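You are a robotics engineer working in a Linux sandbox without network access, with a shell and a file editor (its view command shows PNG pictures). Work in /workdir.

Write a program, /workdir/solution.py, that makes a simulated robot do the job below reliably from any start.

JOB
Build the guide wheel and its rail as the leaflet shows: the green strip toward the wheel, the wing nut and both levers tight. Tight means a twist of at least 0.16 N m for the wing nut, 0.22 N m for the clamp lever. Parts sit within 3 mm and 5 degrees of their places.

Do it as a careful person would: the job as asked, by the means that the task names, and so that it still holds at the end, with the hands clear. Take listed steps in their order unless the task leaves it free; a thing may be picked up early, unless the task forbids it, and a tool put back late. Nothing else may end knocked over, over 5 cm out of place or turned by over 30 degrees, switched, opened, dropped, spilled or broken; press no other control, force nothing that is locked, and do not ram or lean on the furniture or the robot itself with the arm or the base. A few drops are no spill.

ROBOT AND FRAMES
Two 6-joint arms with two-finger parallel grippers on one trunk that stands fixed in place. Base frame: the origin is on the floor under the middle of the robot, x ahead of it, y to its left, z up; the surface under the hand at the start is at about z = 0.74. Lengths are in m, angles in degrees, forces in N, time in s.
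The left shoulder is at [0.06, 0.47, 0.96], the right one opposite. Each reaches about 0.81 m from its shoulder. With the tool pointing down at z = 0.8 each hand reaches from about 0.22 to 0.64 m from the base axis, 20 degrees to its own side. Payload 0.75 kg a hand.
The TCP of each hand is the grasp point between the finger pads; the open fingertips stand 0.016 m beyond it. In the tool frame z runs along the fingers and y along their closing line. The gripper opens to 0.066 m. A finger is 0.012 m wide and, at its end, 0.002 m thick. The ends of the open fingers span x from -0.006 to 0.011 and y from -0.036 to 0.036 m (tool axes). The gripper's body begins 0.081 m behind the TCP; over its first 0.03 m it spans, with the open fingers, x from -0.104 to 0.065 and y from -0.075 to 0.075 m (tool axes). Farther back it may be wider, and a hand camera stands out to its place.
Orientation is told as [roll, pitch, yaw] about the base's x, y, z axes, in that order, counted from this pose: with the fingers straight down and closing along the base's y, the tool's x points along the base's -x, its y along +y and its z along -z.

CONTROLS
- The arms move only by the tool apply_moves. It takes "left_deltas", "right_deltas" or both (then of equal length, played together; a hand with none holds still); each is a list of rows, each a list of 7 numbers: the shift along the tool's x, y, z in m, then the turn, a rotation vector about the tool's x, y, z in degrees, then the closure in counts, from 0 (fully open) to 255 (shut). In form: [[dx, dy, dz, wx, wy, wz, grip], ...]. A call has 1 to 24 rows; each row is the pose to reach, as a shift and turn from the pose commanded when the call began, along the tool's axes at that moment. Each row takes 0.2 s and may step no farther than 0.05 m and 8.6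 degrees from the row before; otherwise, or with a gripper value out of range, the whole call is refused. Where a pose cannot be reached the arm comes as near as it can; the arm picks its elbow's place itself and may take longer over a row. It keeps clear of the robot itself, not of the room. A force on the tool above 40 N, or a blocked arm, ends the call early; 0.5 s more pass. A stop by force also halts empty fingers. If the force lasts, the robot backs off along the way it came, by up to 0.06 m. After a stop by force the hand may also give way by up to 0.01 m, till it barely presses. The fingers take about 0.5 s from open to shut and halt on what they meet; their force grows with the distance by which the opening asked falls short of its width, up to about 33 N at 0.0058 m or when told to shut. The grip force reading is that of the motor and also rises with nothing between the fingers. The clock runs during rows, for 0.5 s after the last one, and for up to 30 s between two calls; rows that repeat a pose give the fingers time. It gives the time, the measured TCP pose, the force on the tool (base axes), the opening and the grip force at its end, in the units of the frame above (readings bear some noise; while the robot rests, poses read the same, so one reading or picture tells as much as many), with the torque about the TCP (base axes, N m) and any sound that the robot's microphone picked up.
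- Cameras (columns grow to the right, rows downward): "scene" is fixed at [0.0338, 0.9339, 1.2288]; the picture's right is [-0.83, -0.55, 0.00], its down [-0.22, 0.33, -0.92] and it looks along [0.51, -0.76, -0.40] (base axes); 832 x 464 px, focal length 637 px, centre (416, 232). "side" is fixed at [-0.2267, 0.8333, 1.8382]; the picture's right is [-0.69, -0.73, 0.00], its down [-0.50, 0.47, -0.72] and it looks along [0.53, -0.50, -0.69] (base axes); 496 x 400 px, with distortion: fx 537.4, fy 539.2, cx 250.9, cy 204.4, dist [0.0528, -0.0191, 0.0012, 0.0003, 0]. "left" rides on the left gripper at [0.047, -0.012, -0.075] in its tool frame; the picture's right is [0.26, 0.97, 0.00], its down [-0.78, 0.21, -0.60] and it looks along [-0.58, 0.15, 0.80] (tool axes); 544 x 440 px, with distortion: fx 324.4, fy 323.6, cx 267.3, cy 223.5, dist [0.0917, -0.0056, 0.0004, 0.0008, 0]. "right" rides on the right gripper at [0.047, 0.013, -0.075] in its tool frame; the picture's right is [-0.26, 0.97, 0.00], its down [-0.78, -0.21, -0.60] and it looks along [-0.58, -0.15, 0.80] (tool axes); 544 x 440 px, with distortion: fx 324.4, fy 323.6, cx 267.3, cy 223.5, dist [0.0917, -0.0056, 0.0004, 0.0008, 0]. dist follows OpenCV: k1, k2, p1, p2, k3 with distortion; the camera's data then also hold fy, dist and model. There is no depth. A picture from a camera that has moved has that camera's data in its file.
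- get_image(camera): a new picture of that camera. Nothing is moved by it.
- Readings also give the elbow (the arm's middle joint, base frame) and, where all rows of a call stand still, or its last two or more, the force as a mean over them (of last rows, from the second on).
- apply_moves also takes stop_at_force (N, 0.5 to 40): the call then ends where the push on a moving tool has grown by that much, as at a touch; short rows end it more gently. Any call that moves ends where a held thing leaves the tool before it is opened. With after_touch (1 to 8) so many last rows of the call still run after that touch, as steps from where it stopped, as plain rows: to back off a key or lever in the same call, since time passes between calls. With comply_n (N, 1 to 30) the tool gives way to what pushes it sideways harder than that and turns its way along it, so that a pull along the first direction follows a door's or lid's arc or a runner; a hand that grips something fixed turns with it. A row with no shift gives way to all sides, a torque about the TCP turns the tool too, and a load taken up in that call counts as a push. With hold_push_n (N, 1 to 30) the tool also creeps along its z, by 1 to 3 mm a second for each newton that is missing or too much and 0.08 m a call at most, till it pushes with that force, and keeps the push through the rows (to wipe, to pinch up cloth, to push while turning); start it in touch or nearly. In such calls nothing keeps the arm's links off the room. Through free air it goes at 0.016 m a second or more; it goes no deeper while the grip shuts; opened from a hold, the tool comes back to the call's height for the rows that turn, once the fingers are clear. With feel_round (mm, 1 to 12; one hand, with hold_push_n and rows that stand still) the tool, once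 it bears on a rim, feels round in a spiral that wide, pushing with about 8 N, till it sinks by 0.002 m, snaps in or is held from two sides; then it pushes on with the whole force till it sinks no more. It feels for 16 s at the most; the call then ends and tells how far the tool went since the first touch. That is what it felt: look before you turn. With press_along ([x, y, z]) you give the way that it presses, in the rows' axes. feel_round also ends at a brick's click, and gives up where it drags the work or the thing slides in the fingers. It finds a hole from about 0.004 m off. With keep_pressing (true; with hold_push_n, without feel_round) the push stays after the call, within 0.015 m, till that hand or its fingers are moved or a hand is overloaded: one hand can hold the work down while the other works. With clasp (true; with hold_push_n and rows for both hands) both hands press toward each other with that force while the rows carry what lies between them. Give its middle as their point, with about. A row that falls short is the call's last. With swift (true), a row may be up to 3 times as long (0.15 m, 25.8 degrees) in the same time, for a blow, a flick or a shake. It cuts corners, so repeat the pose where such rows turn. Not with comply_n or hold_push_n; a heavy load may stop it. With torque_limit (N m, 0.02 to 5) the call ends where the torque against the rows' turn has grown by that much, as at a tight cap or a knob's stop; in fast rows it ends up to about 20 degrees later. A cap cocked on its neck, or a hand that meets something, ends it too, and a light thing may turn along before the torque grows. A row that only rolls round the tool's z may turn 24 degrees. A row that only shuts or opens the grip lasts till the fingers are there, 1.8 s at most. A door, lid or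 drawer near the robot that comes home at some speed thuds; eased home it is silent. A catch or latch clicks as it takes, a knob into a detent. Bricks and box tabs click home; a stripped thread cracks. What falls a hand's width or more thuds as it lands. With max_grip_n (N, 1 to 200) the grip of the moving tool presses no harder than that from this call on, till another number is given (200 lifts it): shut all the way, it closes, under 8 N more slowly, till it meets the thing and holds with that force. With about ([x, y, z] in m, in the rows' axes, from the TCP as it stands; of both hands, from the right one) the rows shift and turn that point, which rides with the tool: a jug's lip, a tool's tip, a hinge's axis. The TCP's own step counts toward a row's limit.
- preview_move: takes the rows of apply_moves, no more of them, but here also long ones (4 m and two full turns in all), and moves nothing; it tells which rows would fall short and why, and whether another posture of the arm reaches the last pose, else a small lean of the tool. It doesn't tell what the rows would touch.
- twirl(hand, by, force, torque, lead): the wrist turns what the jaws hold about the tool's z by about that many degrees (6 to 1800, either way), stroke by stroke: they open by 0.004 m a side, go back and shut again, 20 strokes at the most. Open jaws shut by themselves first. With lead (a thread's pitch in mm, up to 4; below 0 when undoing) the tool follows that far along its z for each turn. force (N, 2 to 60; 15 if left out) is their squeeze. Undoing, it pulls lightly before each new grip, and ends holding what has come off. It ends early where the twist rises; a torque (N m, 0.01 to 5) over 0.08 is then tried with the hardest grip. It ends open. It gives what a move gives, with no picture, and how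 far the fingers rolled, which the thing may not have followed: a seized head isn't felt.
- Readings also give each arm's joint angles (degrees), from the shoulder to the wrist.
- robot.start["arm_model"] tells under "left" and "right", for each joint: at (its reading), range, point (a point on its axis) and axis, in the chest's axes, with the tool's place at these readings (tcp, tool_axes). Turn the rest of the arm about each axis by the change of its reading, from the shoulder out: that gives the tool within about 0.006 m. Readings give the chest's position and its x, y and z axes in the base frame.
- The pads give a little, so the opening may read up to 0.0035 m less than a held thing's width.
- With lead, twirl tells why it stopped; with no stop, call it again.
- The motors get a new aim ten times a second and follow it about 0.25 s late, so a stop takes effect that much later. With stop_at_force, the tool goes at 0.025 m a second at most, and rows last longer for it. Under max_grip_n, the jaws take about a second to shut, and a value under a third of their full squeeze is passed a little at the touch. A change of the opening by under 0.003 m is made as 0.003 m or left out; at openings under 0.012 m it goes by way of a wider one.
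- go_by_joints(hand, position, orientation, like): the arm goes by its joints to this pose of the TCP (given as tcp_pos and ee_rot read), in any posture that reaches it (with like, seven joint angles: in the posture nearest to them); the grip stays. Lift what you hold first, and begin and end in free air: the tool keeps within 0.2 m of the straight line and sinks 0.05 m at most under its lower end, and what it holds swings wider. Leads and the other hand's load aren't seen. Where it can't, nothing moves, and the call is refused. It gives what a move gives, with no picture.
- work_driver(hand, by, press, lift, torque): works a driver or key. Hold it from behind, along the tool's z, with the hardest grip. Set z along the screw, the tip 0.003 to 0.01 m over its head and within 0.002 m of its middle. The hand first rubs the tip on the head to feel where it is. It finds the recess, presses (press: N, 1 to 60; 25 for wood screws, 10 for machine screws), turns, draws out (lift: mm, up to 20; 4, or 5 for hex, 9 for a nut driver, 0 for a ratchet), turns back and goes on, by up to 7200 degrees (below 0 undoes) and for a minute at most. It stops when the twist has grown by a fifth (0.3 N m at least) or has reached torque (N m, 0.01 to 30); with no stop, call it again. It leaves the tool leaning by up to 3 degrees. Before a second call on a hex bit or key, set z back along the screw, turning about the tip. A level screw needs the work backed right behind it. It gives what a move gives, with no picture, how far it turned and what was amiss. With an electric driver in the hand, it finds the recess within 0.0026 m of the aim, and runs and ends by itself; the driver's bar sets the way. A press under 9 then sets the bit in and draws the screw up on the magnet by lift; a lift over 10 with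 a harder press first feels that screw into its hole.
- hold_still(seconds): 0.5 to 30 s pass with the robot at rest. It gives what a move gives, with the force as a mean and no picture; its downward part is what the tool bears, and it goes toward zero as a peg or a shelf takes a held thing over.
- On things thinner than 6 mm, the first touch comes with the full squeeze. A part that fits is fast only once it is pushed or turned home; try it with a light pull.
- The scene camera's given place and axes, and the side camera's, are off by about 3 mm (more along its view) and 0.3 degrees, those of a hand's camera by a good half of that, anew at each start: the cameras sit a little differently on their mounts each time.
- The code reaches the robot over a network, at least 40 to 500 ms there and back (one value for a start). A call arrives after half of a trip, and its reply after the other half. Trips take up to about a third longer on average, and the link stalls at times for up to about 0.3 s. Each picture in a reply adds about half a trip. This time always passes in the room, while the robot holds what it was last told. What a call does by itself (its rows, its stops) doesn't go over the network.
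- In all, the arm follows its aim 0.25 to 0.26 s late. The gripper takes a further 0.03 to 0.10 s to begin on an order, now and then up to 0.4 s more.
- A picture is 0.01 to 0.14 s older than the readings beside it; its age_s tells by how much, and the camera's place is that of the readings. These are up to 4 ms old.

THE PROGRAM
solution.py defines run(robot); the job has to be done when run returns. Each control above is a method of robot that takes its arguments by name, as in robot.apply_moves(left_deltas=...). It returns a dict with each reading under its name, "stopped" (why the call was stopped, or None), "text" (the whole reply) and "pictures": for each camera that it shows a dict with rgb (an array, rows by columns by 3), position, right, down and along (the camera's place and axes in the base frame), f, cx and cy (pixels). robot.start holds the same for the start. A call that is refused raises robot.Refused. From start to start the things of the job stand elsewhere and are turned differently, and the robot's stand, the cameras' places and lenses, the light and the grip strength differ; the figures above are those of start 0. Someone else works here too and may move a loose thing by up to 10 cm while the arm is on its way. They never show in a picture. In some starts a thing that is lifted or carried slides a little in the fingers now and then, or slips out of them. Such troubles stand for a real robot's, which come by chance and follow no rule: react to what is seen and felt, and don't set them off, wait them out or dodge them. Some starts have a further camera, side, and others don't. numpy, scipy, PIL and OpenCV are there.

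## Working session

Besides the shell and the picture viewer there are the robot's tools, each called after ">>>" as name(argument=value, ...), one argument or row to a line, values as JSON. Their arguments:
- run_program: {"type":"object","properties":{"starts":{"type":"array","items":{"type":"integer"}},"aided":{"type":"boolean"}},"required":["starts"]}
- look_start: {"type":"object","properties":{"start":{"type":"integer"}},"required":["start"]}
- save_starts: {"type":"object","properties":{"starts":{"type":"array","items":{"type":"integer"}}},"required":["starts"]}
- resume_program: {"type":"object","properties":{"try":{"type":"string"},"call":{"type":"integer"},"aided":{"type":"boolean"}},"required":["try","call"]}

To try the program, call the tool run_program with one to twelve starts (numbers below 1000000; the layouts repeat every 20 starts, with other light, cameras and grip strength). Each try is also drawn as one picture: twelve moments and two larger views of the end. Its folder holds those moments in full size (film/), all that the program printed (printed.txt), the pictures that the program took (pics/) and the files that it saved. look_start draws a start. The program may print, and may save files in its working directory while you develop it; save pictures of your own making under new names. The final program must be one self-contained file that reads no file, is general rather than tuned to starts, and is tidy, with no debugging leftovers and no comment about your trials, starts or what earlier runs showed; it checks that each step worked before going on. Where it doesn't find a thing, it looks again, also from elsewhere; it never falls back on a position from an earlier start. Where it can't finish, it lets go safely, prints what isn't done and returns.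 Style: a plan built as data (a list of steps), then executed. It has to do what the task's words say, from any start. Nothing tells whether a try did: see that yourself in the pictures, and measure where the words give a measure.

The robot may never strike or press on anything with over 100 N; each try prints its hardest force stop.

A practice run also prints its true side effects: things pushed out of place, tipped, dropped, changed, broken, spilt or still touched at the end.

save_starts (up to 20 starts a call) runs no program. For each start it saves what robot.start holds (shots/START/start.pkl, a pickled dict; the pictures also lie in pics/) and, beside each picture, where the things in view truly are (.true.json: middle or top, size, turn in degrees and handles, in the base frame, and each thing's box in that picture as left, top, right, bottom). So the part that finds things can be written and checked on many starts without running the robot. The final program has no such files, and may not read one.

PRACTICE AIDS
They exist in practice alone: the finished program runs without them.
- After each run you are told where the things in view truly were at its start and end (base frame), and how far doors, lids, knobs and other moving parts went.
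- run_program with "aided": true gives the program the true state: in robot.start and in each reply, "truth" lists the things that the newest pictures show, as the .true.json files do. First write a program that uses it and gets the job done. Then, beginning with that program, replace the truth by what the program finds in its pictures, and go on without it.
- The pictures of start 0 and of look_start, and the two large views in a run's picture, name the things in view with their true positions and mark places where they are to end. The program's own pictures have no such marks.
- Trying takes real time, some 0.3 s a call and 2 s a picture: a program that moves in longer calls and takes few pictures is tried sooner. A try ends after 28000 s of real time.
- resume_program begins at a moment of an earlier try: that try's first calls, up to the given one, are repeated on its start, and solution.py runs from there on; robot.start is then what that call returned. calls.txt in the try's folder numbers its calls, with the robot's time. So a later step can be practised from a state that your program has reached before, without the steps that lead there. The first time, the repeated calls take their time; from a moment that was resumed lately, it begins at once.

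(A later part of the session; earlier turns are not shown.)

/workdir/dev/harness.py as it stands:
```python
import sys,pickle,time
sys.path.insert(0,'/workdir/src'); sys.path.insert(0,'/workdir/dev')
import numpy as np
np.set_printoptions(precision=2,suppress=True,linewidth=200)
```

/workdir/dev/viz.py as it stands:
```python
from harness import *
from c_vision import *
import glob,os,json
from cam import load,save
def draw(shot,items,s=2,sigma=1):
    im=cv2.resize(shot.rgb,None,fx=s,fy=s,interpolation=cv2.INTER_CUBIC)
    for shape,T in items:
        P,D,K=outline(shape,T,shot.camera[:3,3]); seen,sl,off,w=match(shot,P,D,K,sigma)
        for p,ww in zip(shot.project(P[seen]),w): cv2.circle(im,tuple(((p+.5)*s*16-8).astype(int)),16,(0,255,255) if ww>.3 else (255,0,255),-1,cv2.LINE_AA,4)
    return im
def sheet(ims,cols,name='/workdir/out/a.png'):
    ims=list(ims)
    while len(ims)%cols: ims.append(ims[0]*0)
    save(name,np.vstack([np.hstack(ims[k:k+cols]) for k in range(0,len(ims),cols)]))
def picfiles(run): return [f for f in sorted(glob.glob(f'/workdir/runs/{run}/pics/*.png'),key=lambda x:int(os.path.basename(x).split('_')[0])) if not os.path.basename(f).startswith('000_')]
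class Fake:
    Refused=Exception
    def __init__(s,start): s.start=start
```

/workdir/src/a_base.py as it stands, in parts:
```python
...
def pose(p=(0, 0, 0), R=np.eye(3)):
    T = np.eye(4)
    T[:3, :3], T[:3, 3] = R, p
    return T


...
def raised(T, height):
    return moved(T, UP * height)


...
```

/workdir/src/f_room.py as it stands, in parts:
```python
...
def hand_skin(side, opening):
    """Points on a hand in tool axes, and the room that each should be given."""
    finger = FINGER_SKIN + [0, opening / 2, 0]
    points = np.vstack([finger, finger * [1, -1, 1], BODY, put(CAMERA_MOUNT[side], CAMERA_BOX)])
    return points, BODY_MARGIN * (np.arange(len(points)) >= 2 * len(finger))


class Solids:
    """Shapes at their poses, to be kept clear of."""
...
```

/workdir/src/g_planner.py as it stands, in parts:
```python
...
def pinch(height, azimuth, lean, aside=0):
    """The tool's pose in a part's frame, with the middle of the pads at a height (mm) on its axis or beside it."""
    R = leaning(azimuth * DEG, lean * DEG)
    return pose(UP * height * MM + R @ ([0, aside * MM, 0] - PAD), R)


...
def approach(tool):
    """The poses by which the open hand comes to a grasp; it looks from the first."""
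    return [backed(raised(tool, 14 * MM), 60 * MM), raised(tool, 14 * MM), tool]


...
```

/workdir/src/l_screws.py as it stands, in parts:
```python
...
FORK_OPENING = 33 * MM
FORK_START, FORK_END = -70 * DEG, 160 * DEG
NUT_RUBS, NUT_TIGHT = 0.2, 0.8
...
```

View /workdir/out/a.png

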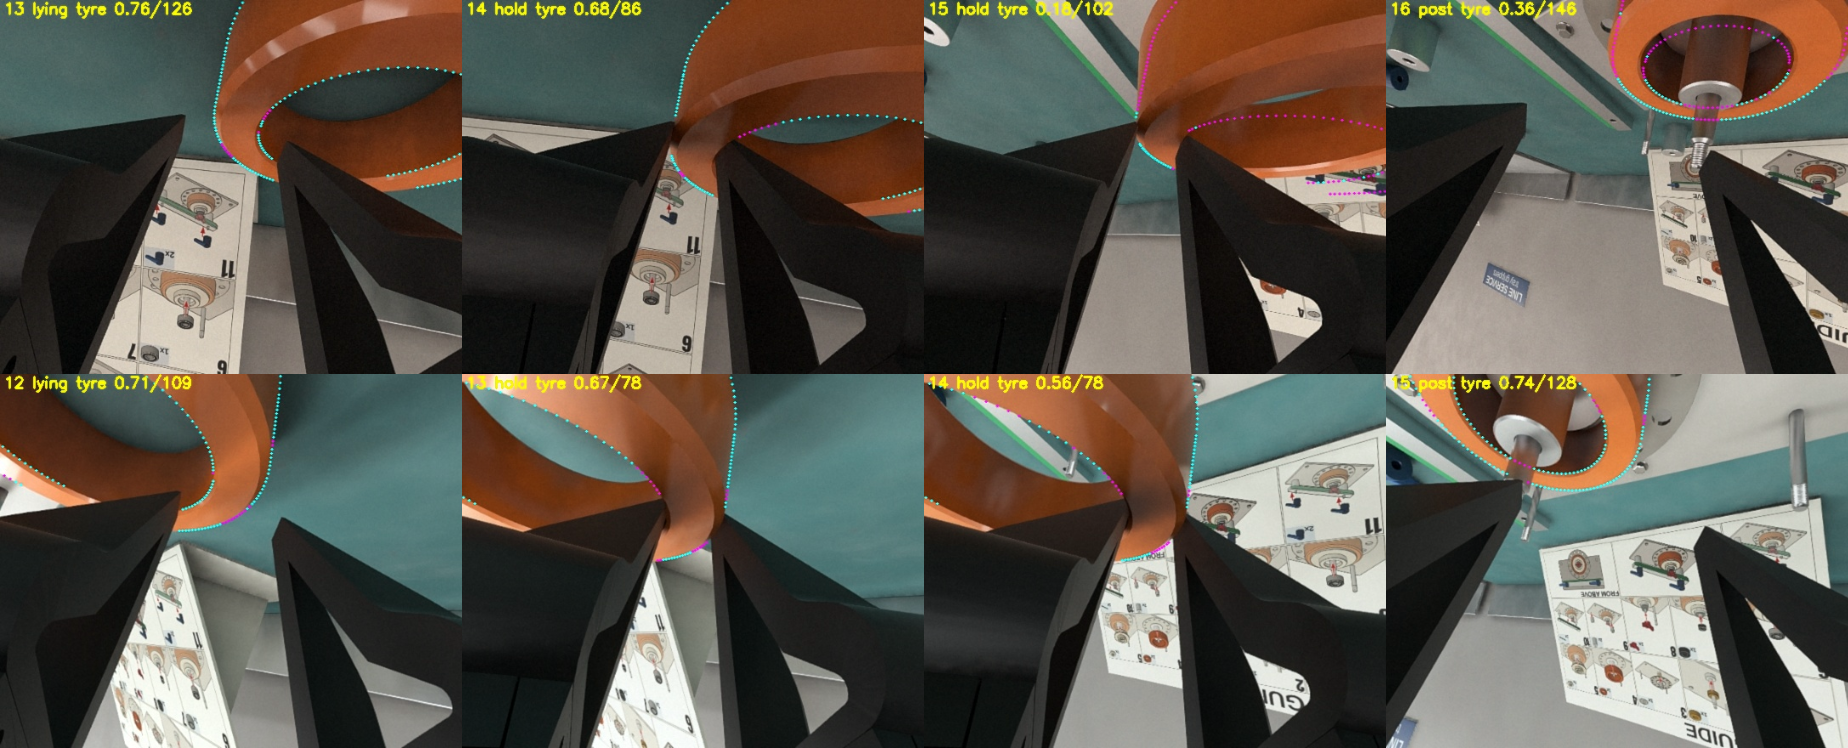

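```bash
cd /workdir/dev; sed -n '/PLAN nut/,$p' ../runs/041_start4/log.txt | grep -v "^go" | sed 's/  */ /g; s/tcp \[[^]]*\]//; s/ F \[[^]]*\]//' | cut -c1-150 | head -75;  sed -n '/STEP 9/,$p' ../runs/041_start4/log.txt | grep "see\|LENI" | cut -c1-170 | tail -22
```

```text
PLAN nut axle 1.9 ('left', (13.5, 35, 0, -10), 24, False)
 glance s78 1 0.04
 see 31 s79 lying nut 0.68/108 [ 0.1 -0.1 -1. ] [-0.5 0.1 0.7] sd [0.33 0.46 0.49] at [309.2 443.4 740.8] yaw 128
jaws l n431 t580  err [ 0.6 0.1 -0.6] [-0.1 0.1 0. ] T [0.19, 0.23, 0.07] w 0.0502 
come_to l n432 t582  err [-1.1 -0.6 1.5] [ 0. 0.2 -0.2] T [0.14, 0.23, 0.11] w 0.0502 
 see 32 s80 lying nut 0.54/152 [ 0.1 -0.1 -0.1] [ 0.2 -0.5 0.4] sd [0.18 0.25 0.2 ] at [309.4 442.9 741.2] yaw 128
come_to l n435 t584  err [ 0.1 -0.4 -0.6] [-0.1 0.2 -0.2] T [0.18, 0.25, 0.13] w 0.0502 
settle l n436 t586  err [ 0.7 -0.2 0.1] [-0.1 0.1 -0.3] T [0.19, 0.27, 0.1] w 0.0502 
jaws l n437 t587  err [ 1.9 -0.1 -0.4] [-0.1 -0.3 -0.3] T [-0.02, 0.02, -0.01] w 0.0224 
lift l n438 t589  err [-2.6 1.6 -3.1] [ 0.2 0.7 -0.2] T [-0.17, -0.23, -0.09] w 0.0224 part [308. 445.4 27.1]
 see 33 s81 hold nut 0.52/123 [ 0.1 -0.6 1.5] [ 0.4 -0.6 0.5] sd [0.2 0.27 0.18] at [308.3 444.8 767.8] yaw 130
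 see 34 s82 hold nut 0.44/121 [0.2 0.2 0.1] [-0.2 0.1 -0.2] sd [0.32 0.21 0.2 ] at [ 423.9 -110.4 891. ] yaw -28
enter l n448 t604  err [-0.8 0.2 -1.7] [0.1 0.1 0.1] T [0.14, 0.0, 0.04] w 0.0224 part [ 423.1 -109.6 140.5]
enter l n449 t605  err [ 0.2 0.8 -1.4] [0.4 0.1 0.1] T [0.23, 0.26, 0.09] w 0.0224 part [ 424.1 -109. 134.8]
enter l n450 t606  err [ 0.4 0.8 -0.8] [0.6 0.1 0. ] T [0.27, 0.24, 0.07] w 0.0224 part [ 424.4 -108.9 130.4]
sink l n451 t608  err [ 0.6 -0.7 8. ] [ 0.4 -0.3 -0. ] T [0.47, 0.37, 0.1] w 0.0224 part [ 424.7 -110.5 128.2]
FEEL left [-1.2 0.9 -3.4] it sank and bears again, or is held from two sides; the comm then [-1.35 0.99 -3.29]
start_thread l n454 t620  err [-0.4 0.6 4.3] [ 0.3 -0.2 -0.3] T [-0.05, -0.35, 0.06] w 0.0224 part [ 423.6 -109.3 124.5]
start_thread l n455 t621  err [-0.7 0.9 -9.4] [ 0.5 -0.1 -0.3] T [-0.52, -0.4, 0.06] w 0.0224 part [ 423.3 -108.8 125. ]
jaws l n457 t624  err [-0.1 0.5 -0.5] [ 0.2 0.1 -0.1] T [0.17, 0.0, 0.0] w 0.0373 part [ 423.1 -108.3 124.5]
jaws l n460 t627  err [ 0.8 1.1 -1.6] [0.1 0. 0.1] T [0.03, 0.16, -0.03] w 0.066 
 see 35 s83 post nut 0.51/107 [ 0. -0. 1.3] [-0.1 -0.2 -0.2] sd [0.25 0.52 0.48] at [ 423.8 -110.1 864.2] yaw -59
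checkpoint s08 463
STEP 9 tighten the wing nut cpu 91
 see 36 s84 post nut 0.49/128 [-0.1 0.1 0.5] [0.1 1. 0.3] sd [0.21 0.16 0.38] at [ 424. -109. 864.5] yaw -58
turn_nut r n468 t641  err [-1.3 1.5 -0.2] [-0.1 0.2 0.2] T [-0.25, 0.14, 0.01] w 0.0657 
settle r n469 t642  err [-1.2 0.6 0.1] [-0.1 0.2 0.3] T [-0.29, 0.12, 0.01] w 0.0657 
 see 37 s85 post nut 0.43/159 [-0.1 0.1 0. ] [0.1 1. 0.2] sd [0.16 0.12 0.21] at [ 424.1 -109. 864.7] yaw -58
roll r n472 t646  err [-1. 0.1 -2.2] [-0.1 0.2 0.3] T [0.0, 0.17, -0.05] w 0.0657 
jaws r n473 t648  err [-0.6 0.3 -3. ] [0. 0.1 0.2] T [-0.23, 0.16, -0.04] w 0.0327 
roll r n474 t649  err [-0.4 0.4 -3.2] [-0.1 -0.1 0.8] T [0.0, -0.02, 0.02] w 0.0327 
roll r n475 t650  err [-1. -0. -3.4] [-0. 0.3 0.1] T [0.1, -0.22, 0.03] w 0.0327 
jaws r n476 t652  err [-1.2 -0. -3.5] [-0.1 0.3 0.2] T [-0.24, 0.19, -0.01] w 0.0657 
roll r n477 t654  err [-1.4 -1.1 -3.8] [-0.4 0.3 0.2] T [0.01, -0.08, 0.07] w 0.0657 
settle r n478 t655  err [-0.3 -2. -1.8] [-0.2 0.5 -0. ] T [0.14, -0.29, 0.01] w 0.0657 
settle r n479 t656  err [ 2.9 -0.5 2.7] [-0.1 -0.2 -0.3] T [0.02, 0.12, -0.04] w 0.0657 
settle r n480 t657  err [ 0. -0.7 -1. ] [-0.1 0.1 0.1] T [-0.29, 0.13, 0.04] w 0.0657 
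 see 38 s86 post nut 0.45/153 [ -0.1 0.2 -13. ] [-0.1 0.9 0.2] sd [0.14 0.13 0.19] at [ 423.8 -109. 864.9] yaw -71
roll r n483 t661  err [-0.1 -0.3 -0.6] [ 0.1 -0. -0.5] T [0.21, -0.04, -0.03] w 0.0657 
jaws r n484 t663  err [ 0.1 -0.1 -0.5] [ 0.1 -0.2 0. ] T [-0.22, 0.16, -0.04] w 0.0327 
roll r n485 t665  err [-2.1 1.5 0.4] [ 0.1 -0. 0.8] T [0.25, -0.2, 0.02] w 0.0327 
roll r n486 t667  err [-2.8 3.9 1.8] [ 0.4 -0.3 1.2] T [-0.23, 0.04, 0.07] w 0.0327 
roll r n487 t668  err [-1.5 2.7 1.7] [ 0.4 -0.3 0.3] T [0.14, -0.29, 0.07] w 0.0327 
jaws r n488 t669  err [-1.3 2.2 1.8] [ 0.4 -0.3 0.3] T [-0.05, 0.24, -0.06] w 0.0657 
roll r n489 t671  err [-1.6 2.2 2. ] [ 0.5 -0.1 -0.3] T [0.29, -0.11, -0.05] w 0.0657 
settle r n490 t672  err [-1.3 1.3 -0.6] [-0. 0.1 0.4] T [0.2, -0.05, -0.02] w 0.0657 
 see 39 s87 post nut 0.45/156 [-0.1 0.1 8.1] [-0.1 0.9 -0.7] sd [0.15 0.12 0.2 ] at [ 423.9 -109. 864.2] yaw -63 #1 of [70 70 36 33 31 38]
roll r n493 t677  err [-0.4 0.9 -0.8] [-0.3 0.1 0.8] T [-0.11, 0.12, -0.02] w 0.0657 
jaws r n494 t679  err [0.4 1.4 0.2] [-0.1 0. 0.4] T [0.22, -0.19, -0.01] w 0.0327 
roll r n495 t680  err [0.9 1.8 0.3] [-0.1 -0.2 0.6] T [0.09, 0.02, 0.0] w 0.0327 
roll r n496 t681  err [1. 1.7 0.2] [-0. -0.1 -0.1] T [0.24, -0.06, -0.04] w 0.0327 
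jaws r n497 t682  err [1. 1.6 0.1] [-0.1 -0.1 0.1] T [0.02, -0.01, 0.0] w 0.0657 
roll r n498 t684  err [0.6 1.5 0.1] [-0.1 0. 0.1] T [0.0, 0.05, 0.03] w 0.0657 
settle r n499 t685  err [-0.5 0.4 -1.4] [-0.2 0.1 0.2] T [-0.21, 0.21, -0.01] w 0.0657 
 see 40 s88 post nut 0.44/157 [-0. 0.2 -1.7] [-0.1 1.2 -0.2] sd [0.15 0.12 0.2 ] at [ 423.9 -108.7 864. ] yaw -65
roll r n502 t690  err [-0.3 -0.4 -0.1] [-0. 0.2 0.2] T [0.06, 0.11, -0.03] w 0.0657 
jaws r n503 t692  err [-0.1 -0.4 0.2] [-0. 0.2 0.2] T [-0.07, -0.03, 0.05] w 0.0327 
roll r n504 t693  err [ 0.4 -0.3 0.7] [-0. 0. 0.4] T [0.24, -0.1, 0.0] w 0.0327 
roll r n505 t694  err [0.5 0.1 1. ] [ 0.2 0. -0.3] T [0.28, -0.15, 0.0] w 0.0327 
jaws r n506 t696  err [0.9 0.3 0.9] [ 0.2 -0.2 0.3] T [-0.3, 0.12, 0.03] w 0.0657 
roll r n507 t698  err [ 0.2 -0.1 0.9] [ 0.2 0.1 -0.6] T [0.2, -0.07, -0.01] w 0.0657 
settle r n508 t699  err [ 0.5 -0.4 1.1] [ 0.1 -0. -0. ] T [-0.01, 0.21, -0.06] w 0.0657 
 see 41 s89 post nut 0.43/154 [-0. 0.1 -0.4] [-0.1 1. -0.1] sd [0.15 0.13 0.21] at [ 423.9 -108.9 863.9] yaw -65
roll r n511 t704  err [ 0.9 -2.3 -1.3] [-0.5 0. -0.2] T [0.1, 0.03, -0.05] w 0.0657 
jaws r n512 t705  err [ 1. -2.4 -1.5] [-0.6 -0.1 0.2] T [-0.28, 0.19, 0.0] w 0.0327 
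roll r n513 t708  err [-2.9 2.1 -1.6] [-0.3 0.2 1.2] T [-0.23, 0.2, 0.06] w 0.0327 
roll r n514 t709  err [-2.8 4.8 -0.4] [ 0. -0.1 1.6] T [0.25, -0.16, 0.01] w 0.0327 
roll r n515 t710  err [ 0.5 0.9 -0.5] [-0.1 -0. 0.2] T [0.02, -0.03, -0.01] w 0.0327 
jaws r n516 t711  err [ 0.5 0.4 -0.8] [-0.2 -0. 0.3] T [0.13, -0.02, -0.01] w 0.0657 
roll r n517 t714  err [ 0.3 -0.6 -1.2] [-0.4 0.1 -0.3] T [-0.13, 0.29, -0.03] w 0.0657 
settle r n518 t714  err [-0.3 0.6 -1.1] [-0.1 0.2 0.1] T [0.13, -0.22, -0.04] w 0.0657 
 see 42 s90 post nut 0.42/156 [-0.1 0.1 -0.5] [ 0.1 0.9 -0.4] sd [0.15 0.13 0.21] at [ 424. -109.1 863.5] yaw -66
roll r n521 t719  err [-0.8 -0. -0.1] [-0.1 0.1 -0.1] T [0.28, -0.15, -0.03] w 0.0657 
jaws r n522 t721  err [-0.7 0.1 0.2] [-0.1 0.1 0.1] T [-0.03, 0.03, -0.03] w 0.0327 
roll r n523 t723  err [-1.2 1. 0.9] [0.1 0.1 0.6] T [-0.02, 0.15, -0.03] w 0.0327 
   see 39 s87 post nut 0.45/156 [-0.1  0.1  8.1] [-0.1  0.9 -0.7] sd [0.15 0.12 0.2 ] at [ 423.9 -109.   864.2] yaw -63 #1 of [70 70 36 33 31 38]
   see 40 s88 post nut 0.44/157 [-0.   0.2 -1.7] [-0.1  1.2 -0.2] sd [0.15 0.12 0.2 ] at [ 423.9 -108.7  864. ] yaw -65
   see 41 s89 post nut 0.43/154 [-0.   0.1 -0.4] [-0.1  1.  -0.1] sd [0.15 0.13 0.21] at [ 423.9 -108.9  863.9] yaw -65
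   see 42 s90 post nut 0.42/156 [-0.1  0.1 -0.5] [ 0.1  0.9 -0.4] sd [0.15 0.13 0.21] at [ 424.  -109.1  863.5] yaw -66
   see 43 s91 post nut 0.43/156 [-0.1  0.1  4. ] [ 0.2  0.8 -0.5] sd [0.15 0.13 0.21] at [ 424.2 -109.1  862.9] yaw -62
   see 44 s92 post nut 0.43/156 [-0.1  0.1 -5.9] [-0.1  1.   0.1] sd [0.15 0.12 0.2 ] at [ 423.9 -108.9  863. ] yaw -68
   see 45 s93 post nut 0.44/156 [-0.1  0.1  3.3] [ 0.1  0.9 -0.6] sd [0.15 0.13 0.21] at [ 424.  -109.   862.4] yaw -64
   see 46 s94 post nut 0.42/156 [-0.1  0.1 -1.1] [-0.1  0.9 -0.1] sd [0.15 0.13 0.21] at [ 423.8 -109.   862.2] yaw -65
   see 47 s95 post nut 0.43/156 [-0.1  0.1  3.5] [ 0.1  0.9 -0.7] sd [0.15 0.12 0.21] at [ 424.  -109.1  861.6] yaw -62
   see 48 s96 post nut 0.44/157 [-0.1  0.2 -6.5] [-0.2  0.9  0.2] sd [0.15 0.12 0.2 ] at [ 423.7 -109.   861.8] yaw -69
   see 49 s97 post nut 0.41/155 [-0.1  0.1  5.8] [-0.1  0.8 -0.6] sd [0.16 0.13 0.23] at [ 423.9 -109.1  861.2] yaw -63
   see 50 s98 post nut 0.46/157 [-0.1  0.1 -1.5] [ 0.2  0.8 -0.1] sd [0.15 0.12 0.2 ] at [ 424.1 -109.2  861.1] yaw -64
   see 51 s99 post nut 0.44/159 [-0.1  0.1 -1.4] [0.1 1.  0. ] sd [0.15 0.12 0.21] at [ 424.  -108.9  861.1] yaw -66
   see 52 s100 post nut 0.41/155 [-0.1  0.1  3.2] [ 0.2  0.8 -0.6] sd [0.15 0.12 0.21] at [ 424.2 -109.1  860.5] yaw -62
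   see 53 s101 post nut 0.44/156 [-0.1  0.1 -4.5] [ 0.   1.  -0.1] sd [0.15 0.13 0.21] at [ 424.  -108.9  860.5] yaw -67
   see 54 s102 post nut 0.42/156 [-0.1  0.1  4.7] [ 0.1  0.9 -0.8] sd [0.15 0.12 0.21] at [ 424.1 -109.1  859.6] yaw -62
   see 55 s103 post nut 0.43/156 [-0.   0.1 -3. ] [-0.1  0.8  0.2] sd [0.15 0.13 0.21] at [ 423.8 -109.1  859.9] yaw -65
   see 56 s104 post nut 0.41/154 [-0.1  0.1 -1.7] [ 0.   0.7 -0.1] sd [0.16 0.13 0.21] at [ 424.  -109.3  859.8] yaw -67
   see 57 s105 post nut 0.42/156 [-0.   0.1  2.3] [-0.1  0.8 -0.6] sd [0.15 0.12 0.21] at [ 423.8 -109.1  859.2] yaw -65
   see 58 s106 post nut 0.43/156 [-0.1  0.1 -0.7] [0.1 0.7 0. ] sd [0.14 0.12 0.21] at [ 424.  -109.2  859.2] yaw -66
   see 59 s107 post nut 0.41/154 [-0.   0.1 -2.1] [-0.2  1.2 -0.6] sd [0.15 0.12 0.21] at [ 423.7 -108.7  858.6] yaw -68
   see 60 s108 post nut 0.43/156 [-0.1  0.1  5.6] [ 0.   0.8 -0.5] sd [0.15 0.12 0.21] at [ 424.  -109.1  858.1] yaw -62
```

```bash
cd /workdir/dev; sed -i 's/FORK_START, FORK_END = -70 \* DEG/FORK_START, FORK_END = -105 * DEG/' ../src/l_screws.py; cat > ty.py <<'E'
from xr import *
P=pose([0,0,.74]); solids=Solids([(FIXTURES,P),(SHAPES['disc'],raised(P,.038))]); me=Solids([(SHAPES['tyre'],raised(P,.0413))])
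for op in (24,27.4):
  for h in (24,28,31,34):
    o=[]
    for lean in range(15,61,5):
        T=raised(P,.0413)@pinch(h,0,lean,44.6); pts,m=hand_skin('left',op*MM)
        o.append('%5.1f/%4.1f'%(min(solids.gap(put(X,pts),m) for X in approach(T))*1e3,me.gap(put(T,hand_skin('left',36.4*MM)[0]))*1e3))
    print(op,h,*o)
E
python3 ty.py
```

```text
24 24  -3.2/ 4.9   0.4/ 4.4  -0.1/ 2.9   0.0/ 1.4   1.4/ 0.8   2.1/-0.6   2.9/-3.0   3.0/-3.7   3.2/-6.1   3.8/-7.9
24 28  -0.4/ 6.0   0.4/ 5.5   1.5/ 4.3   1.5/ 3.5   3.1/ 2.4   3.4/ 0.3   3.5/-0.2   3.7/-1.5   3.9/-4.0   4.3/-5.1
24 31   1.2/ 6.8   1.7/ 6.1   1.5/ 5.5   1.5/ 4.8   3.5/ 3.5   3.7/ 2.8   4.0/ 1.2   4.4/-0.5   4.9/-1.1   5.5/-3.6
24 34   1.2/ 7.2   1.7/ 6.9   1.5/ 6.7   1.5/ 5.9   4.3/ 5.3   5.2/ 4.2   5.4/ 2.9   5.4/ 2.1   5.5/-0.0   5.7/-0.7
27.4 24  -2.6/ 4.9  -0.1/ 4.4  -0.1/ 2.9  -0.3/ 1.4  -0.2/ 0.8   0.5/-0.6   1.3/-3.0   1.6/-3.7   2.0/-6.1   2.5/-7.9
27.4 28  -0.4/ 6.0   0.5/ 5.5   0.1/ 4.3  -0.1/ 3.5   1.5/ 2.4   1.8/ 0.3   2.3/-0.2   2.4/-1.5   2.5/-4.0   2.8/-5.1
27.4 31  -0.4/ 6.8   0.5/ 6.1   0.1/ 5.5  -0.1/ 4.8   2.2/ 3.5   2.2/ 2.8   2.4/ 1.2   2.8/-0.5   3.4/-1.1   3.8/-3.6
27.4 34  -0.4/ 7.2   0.5/ 6.9   0.1/ 6.7  -0.1/ 5.9   3.3/ 5.3   3.6/ 4.2   3.8/ 2.9   4.0/ 2.1   4.2/-0.0   4.3/-0.7
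```

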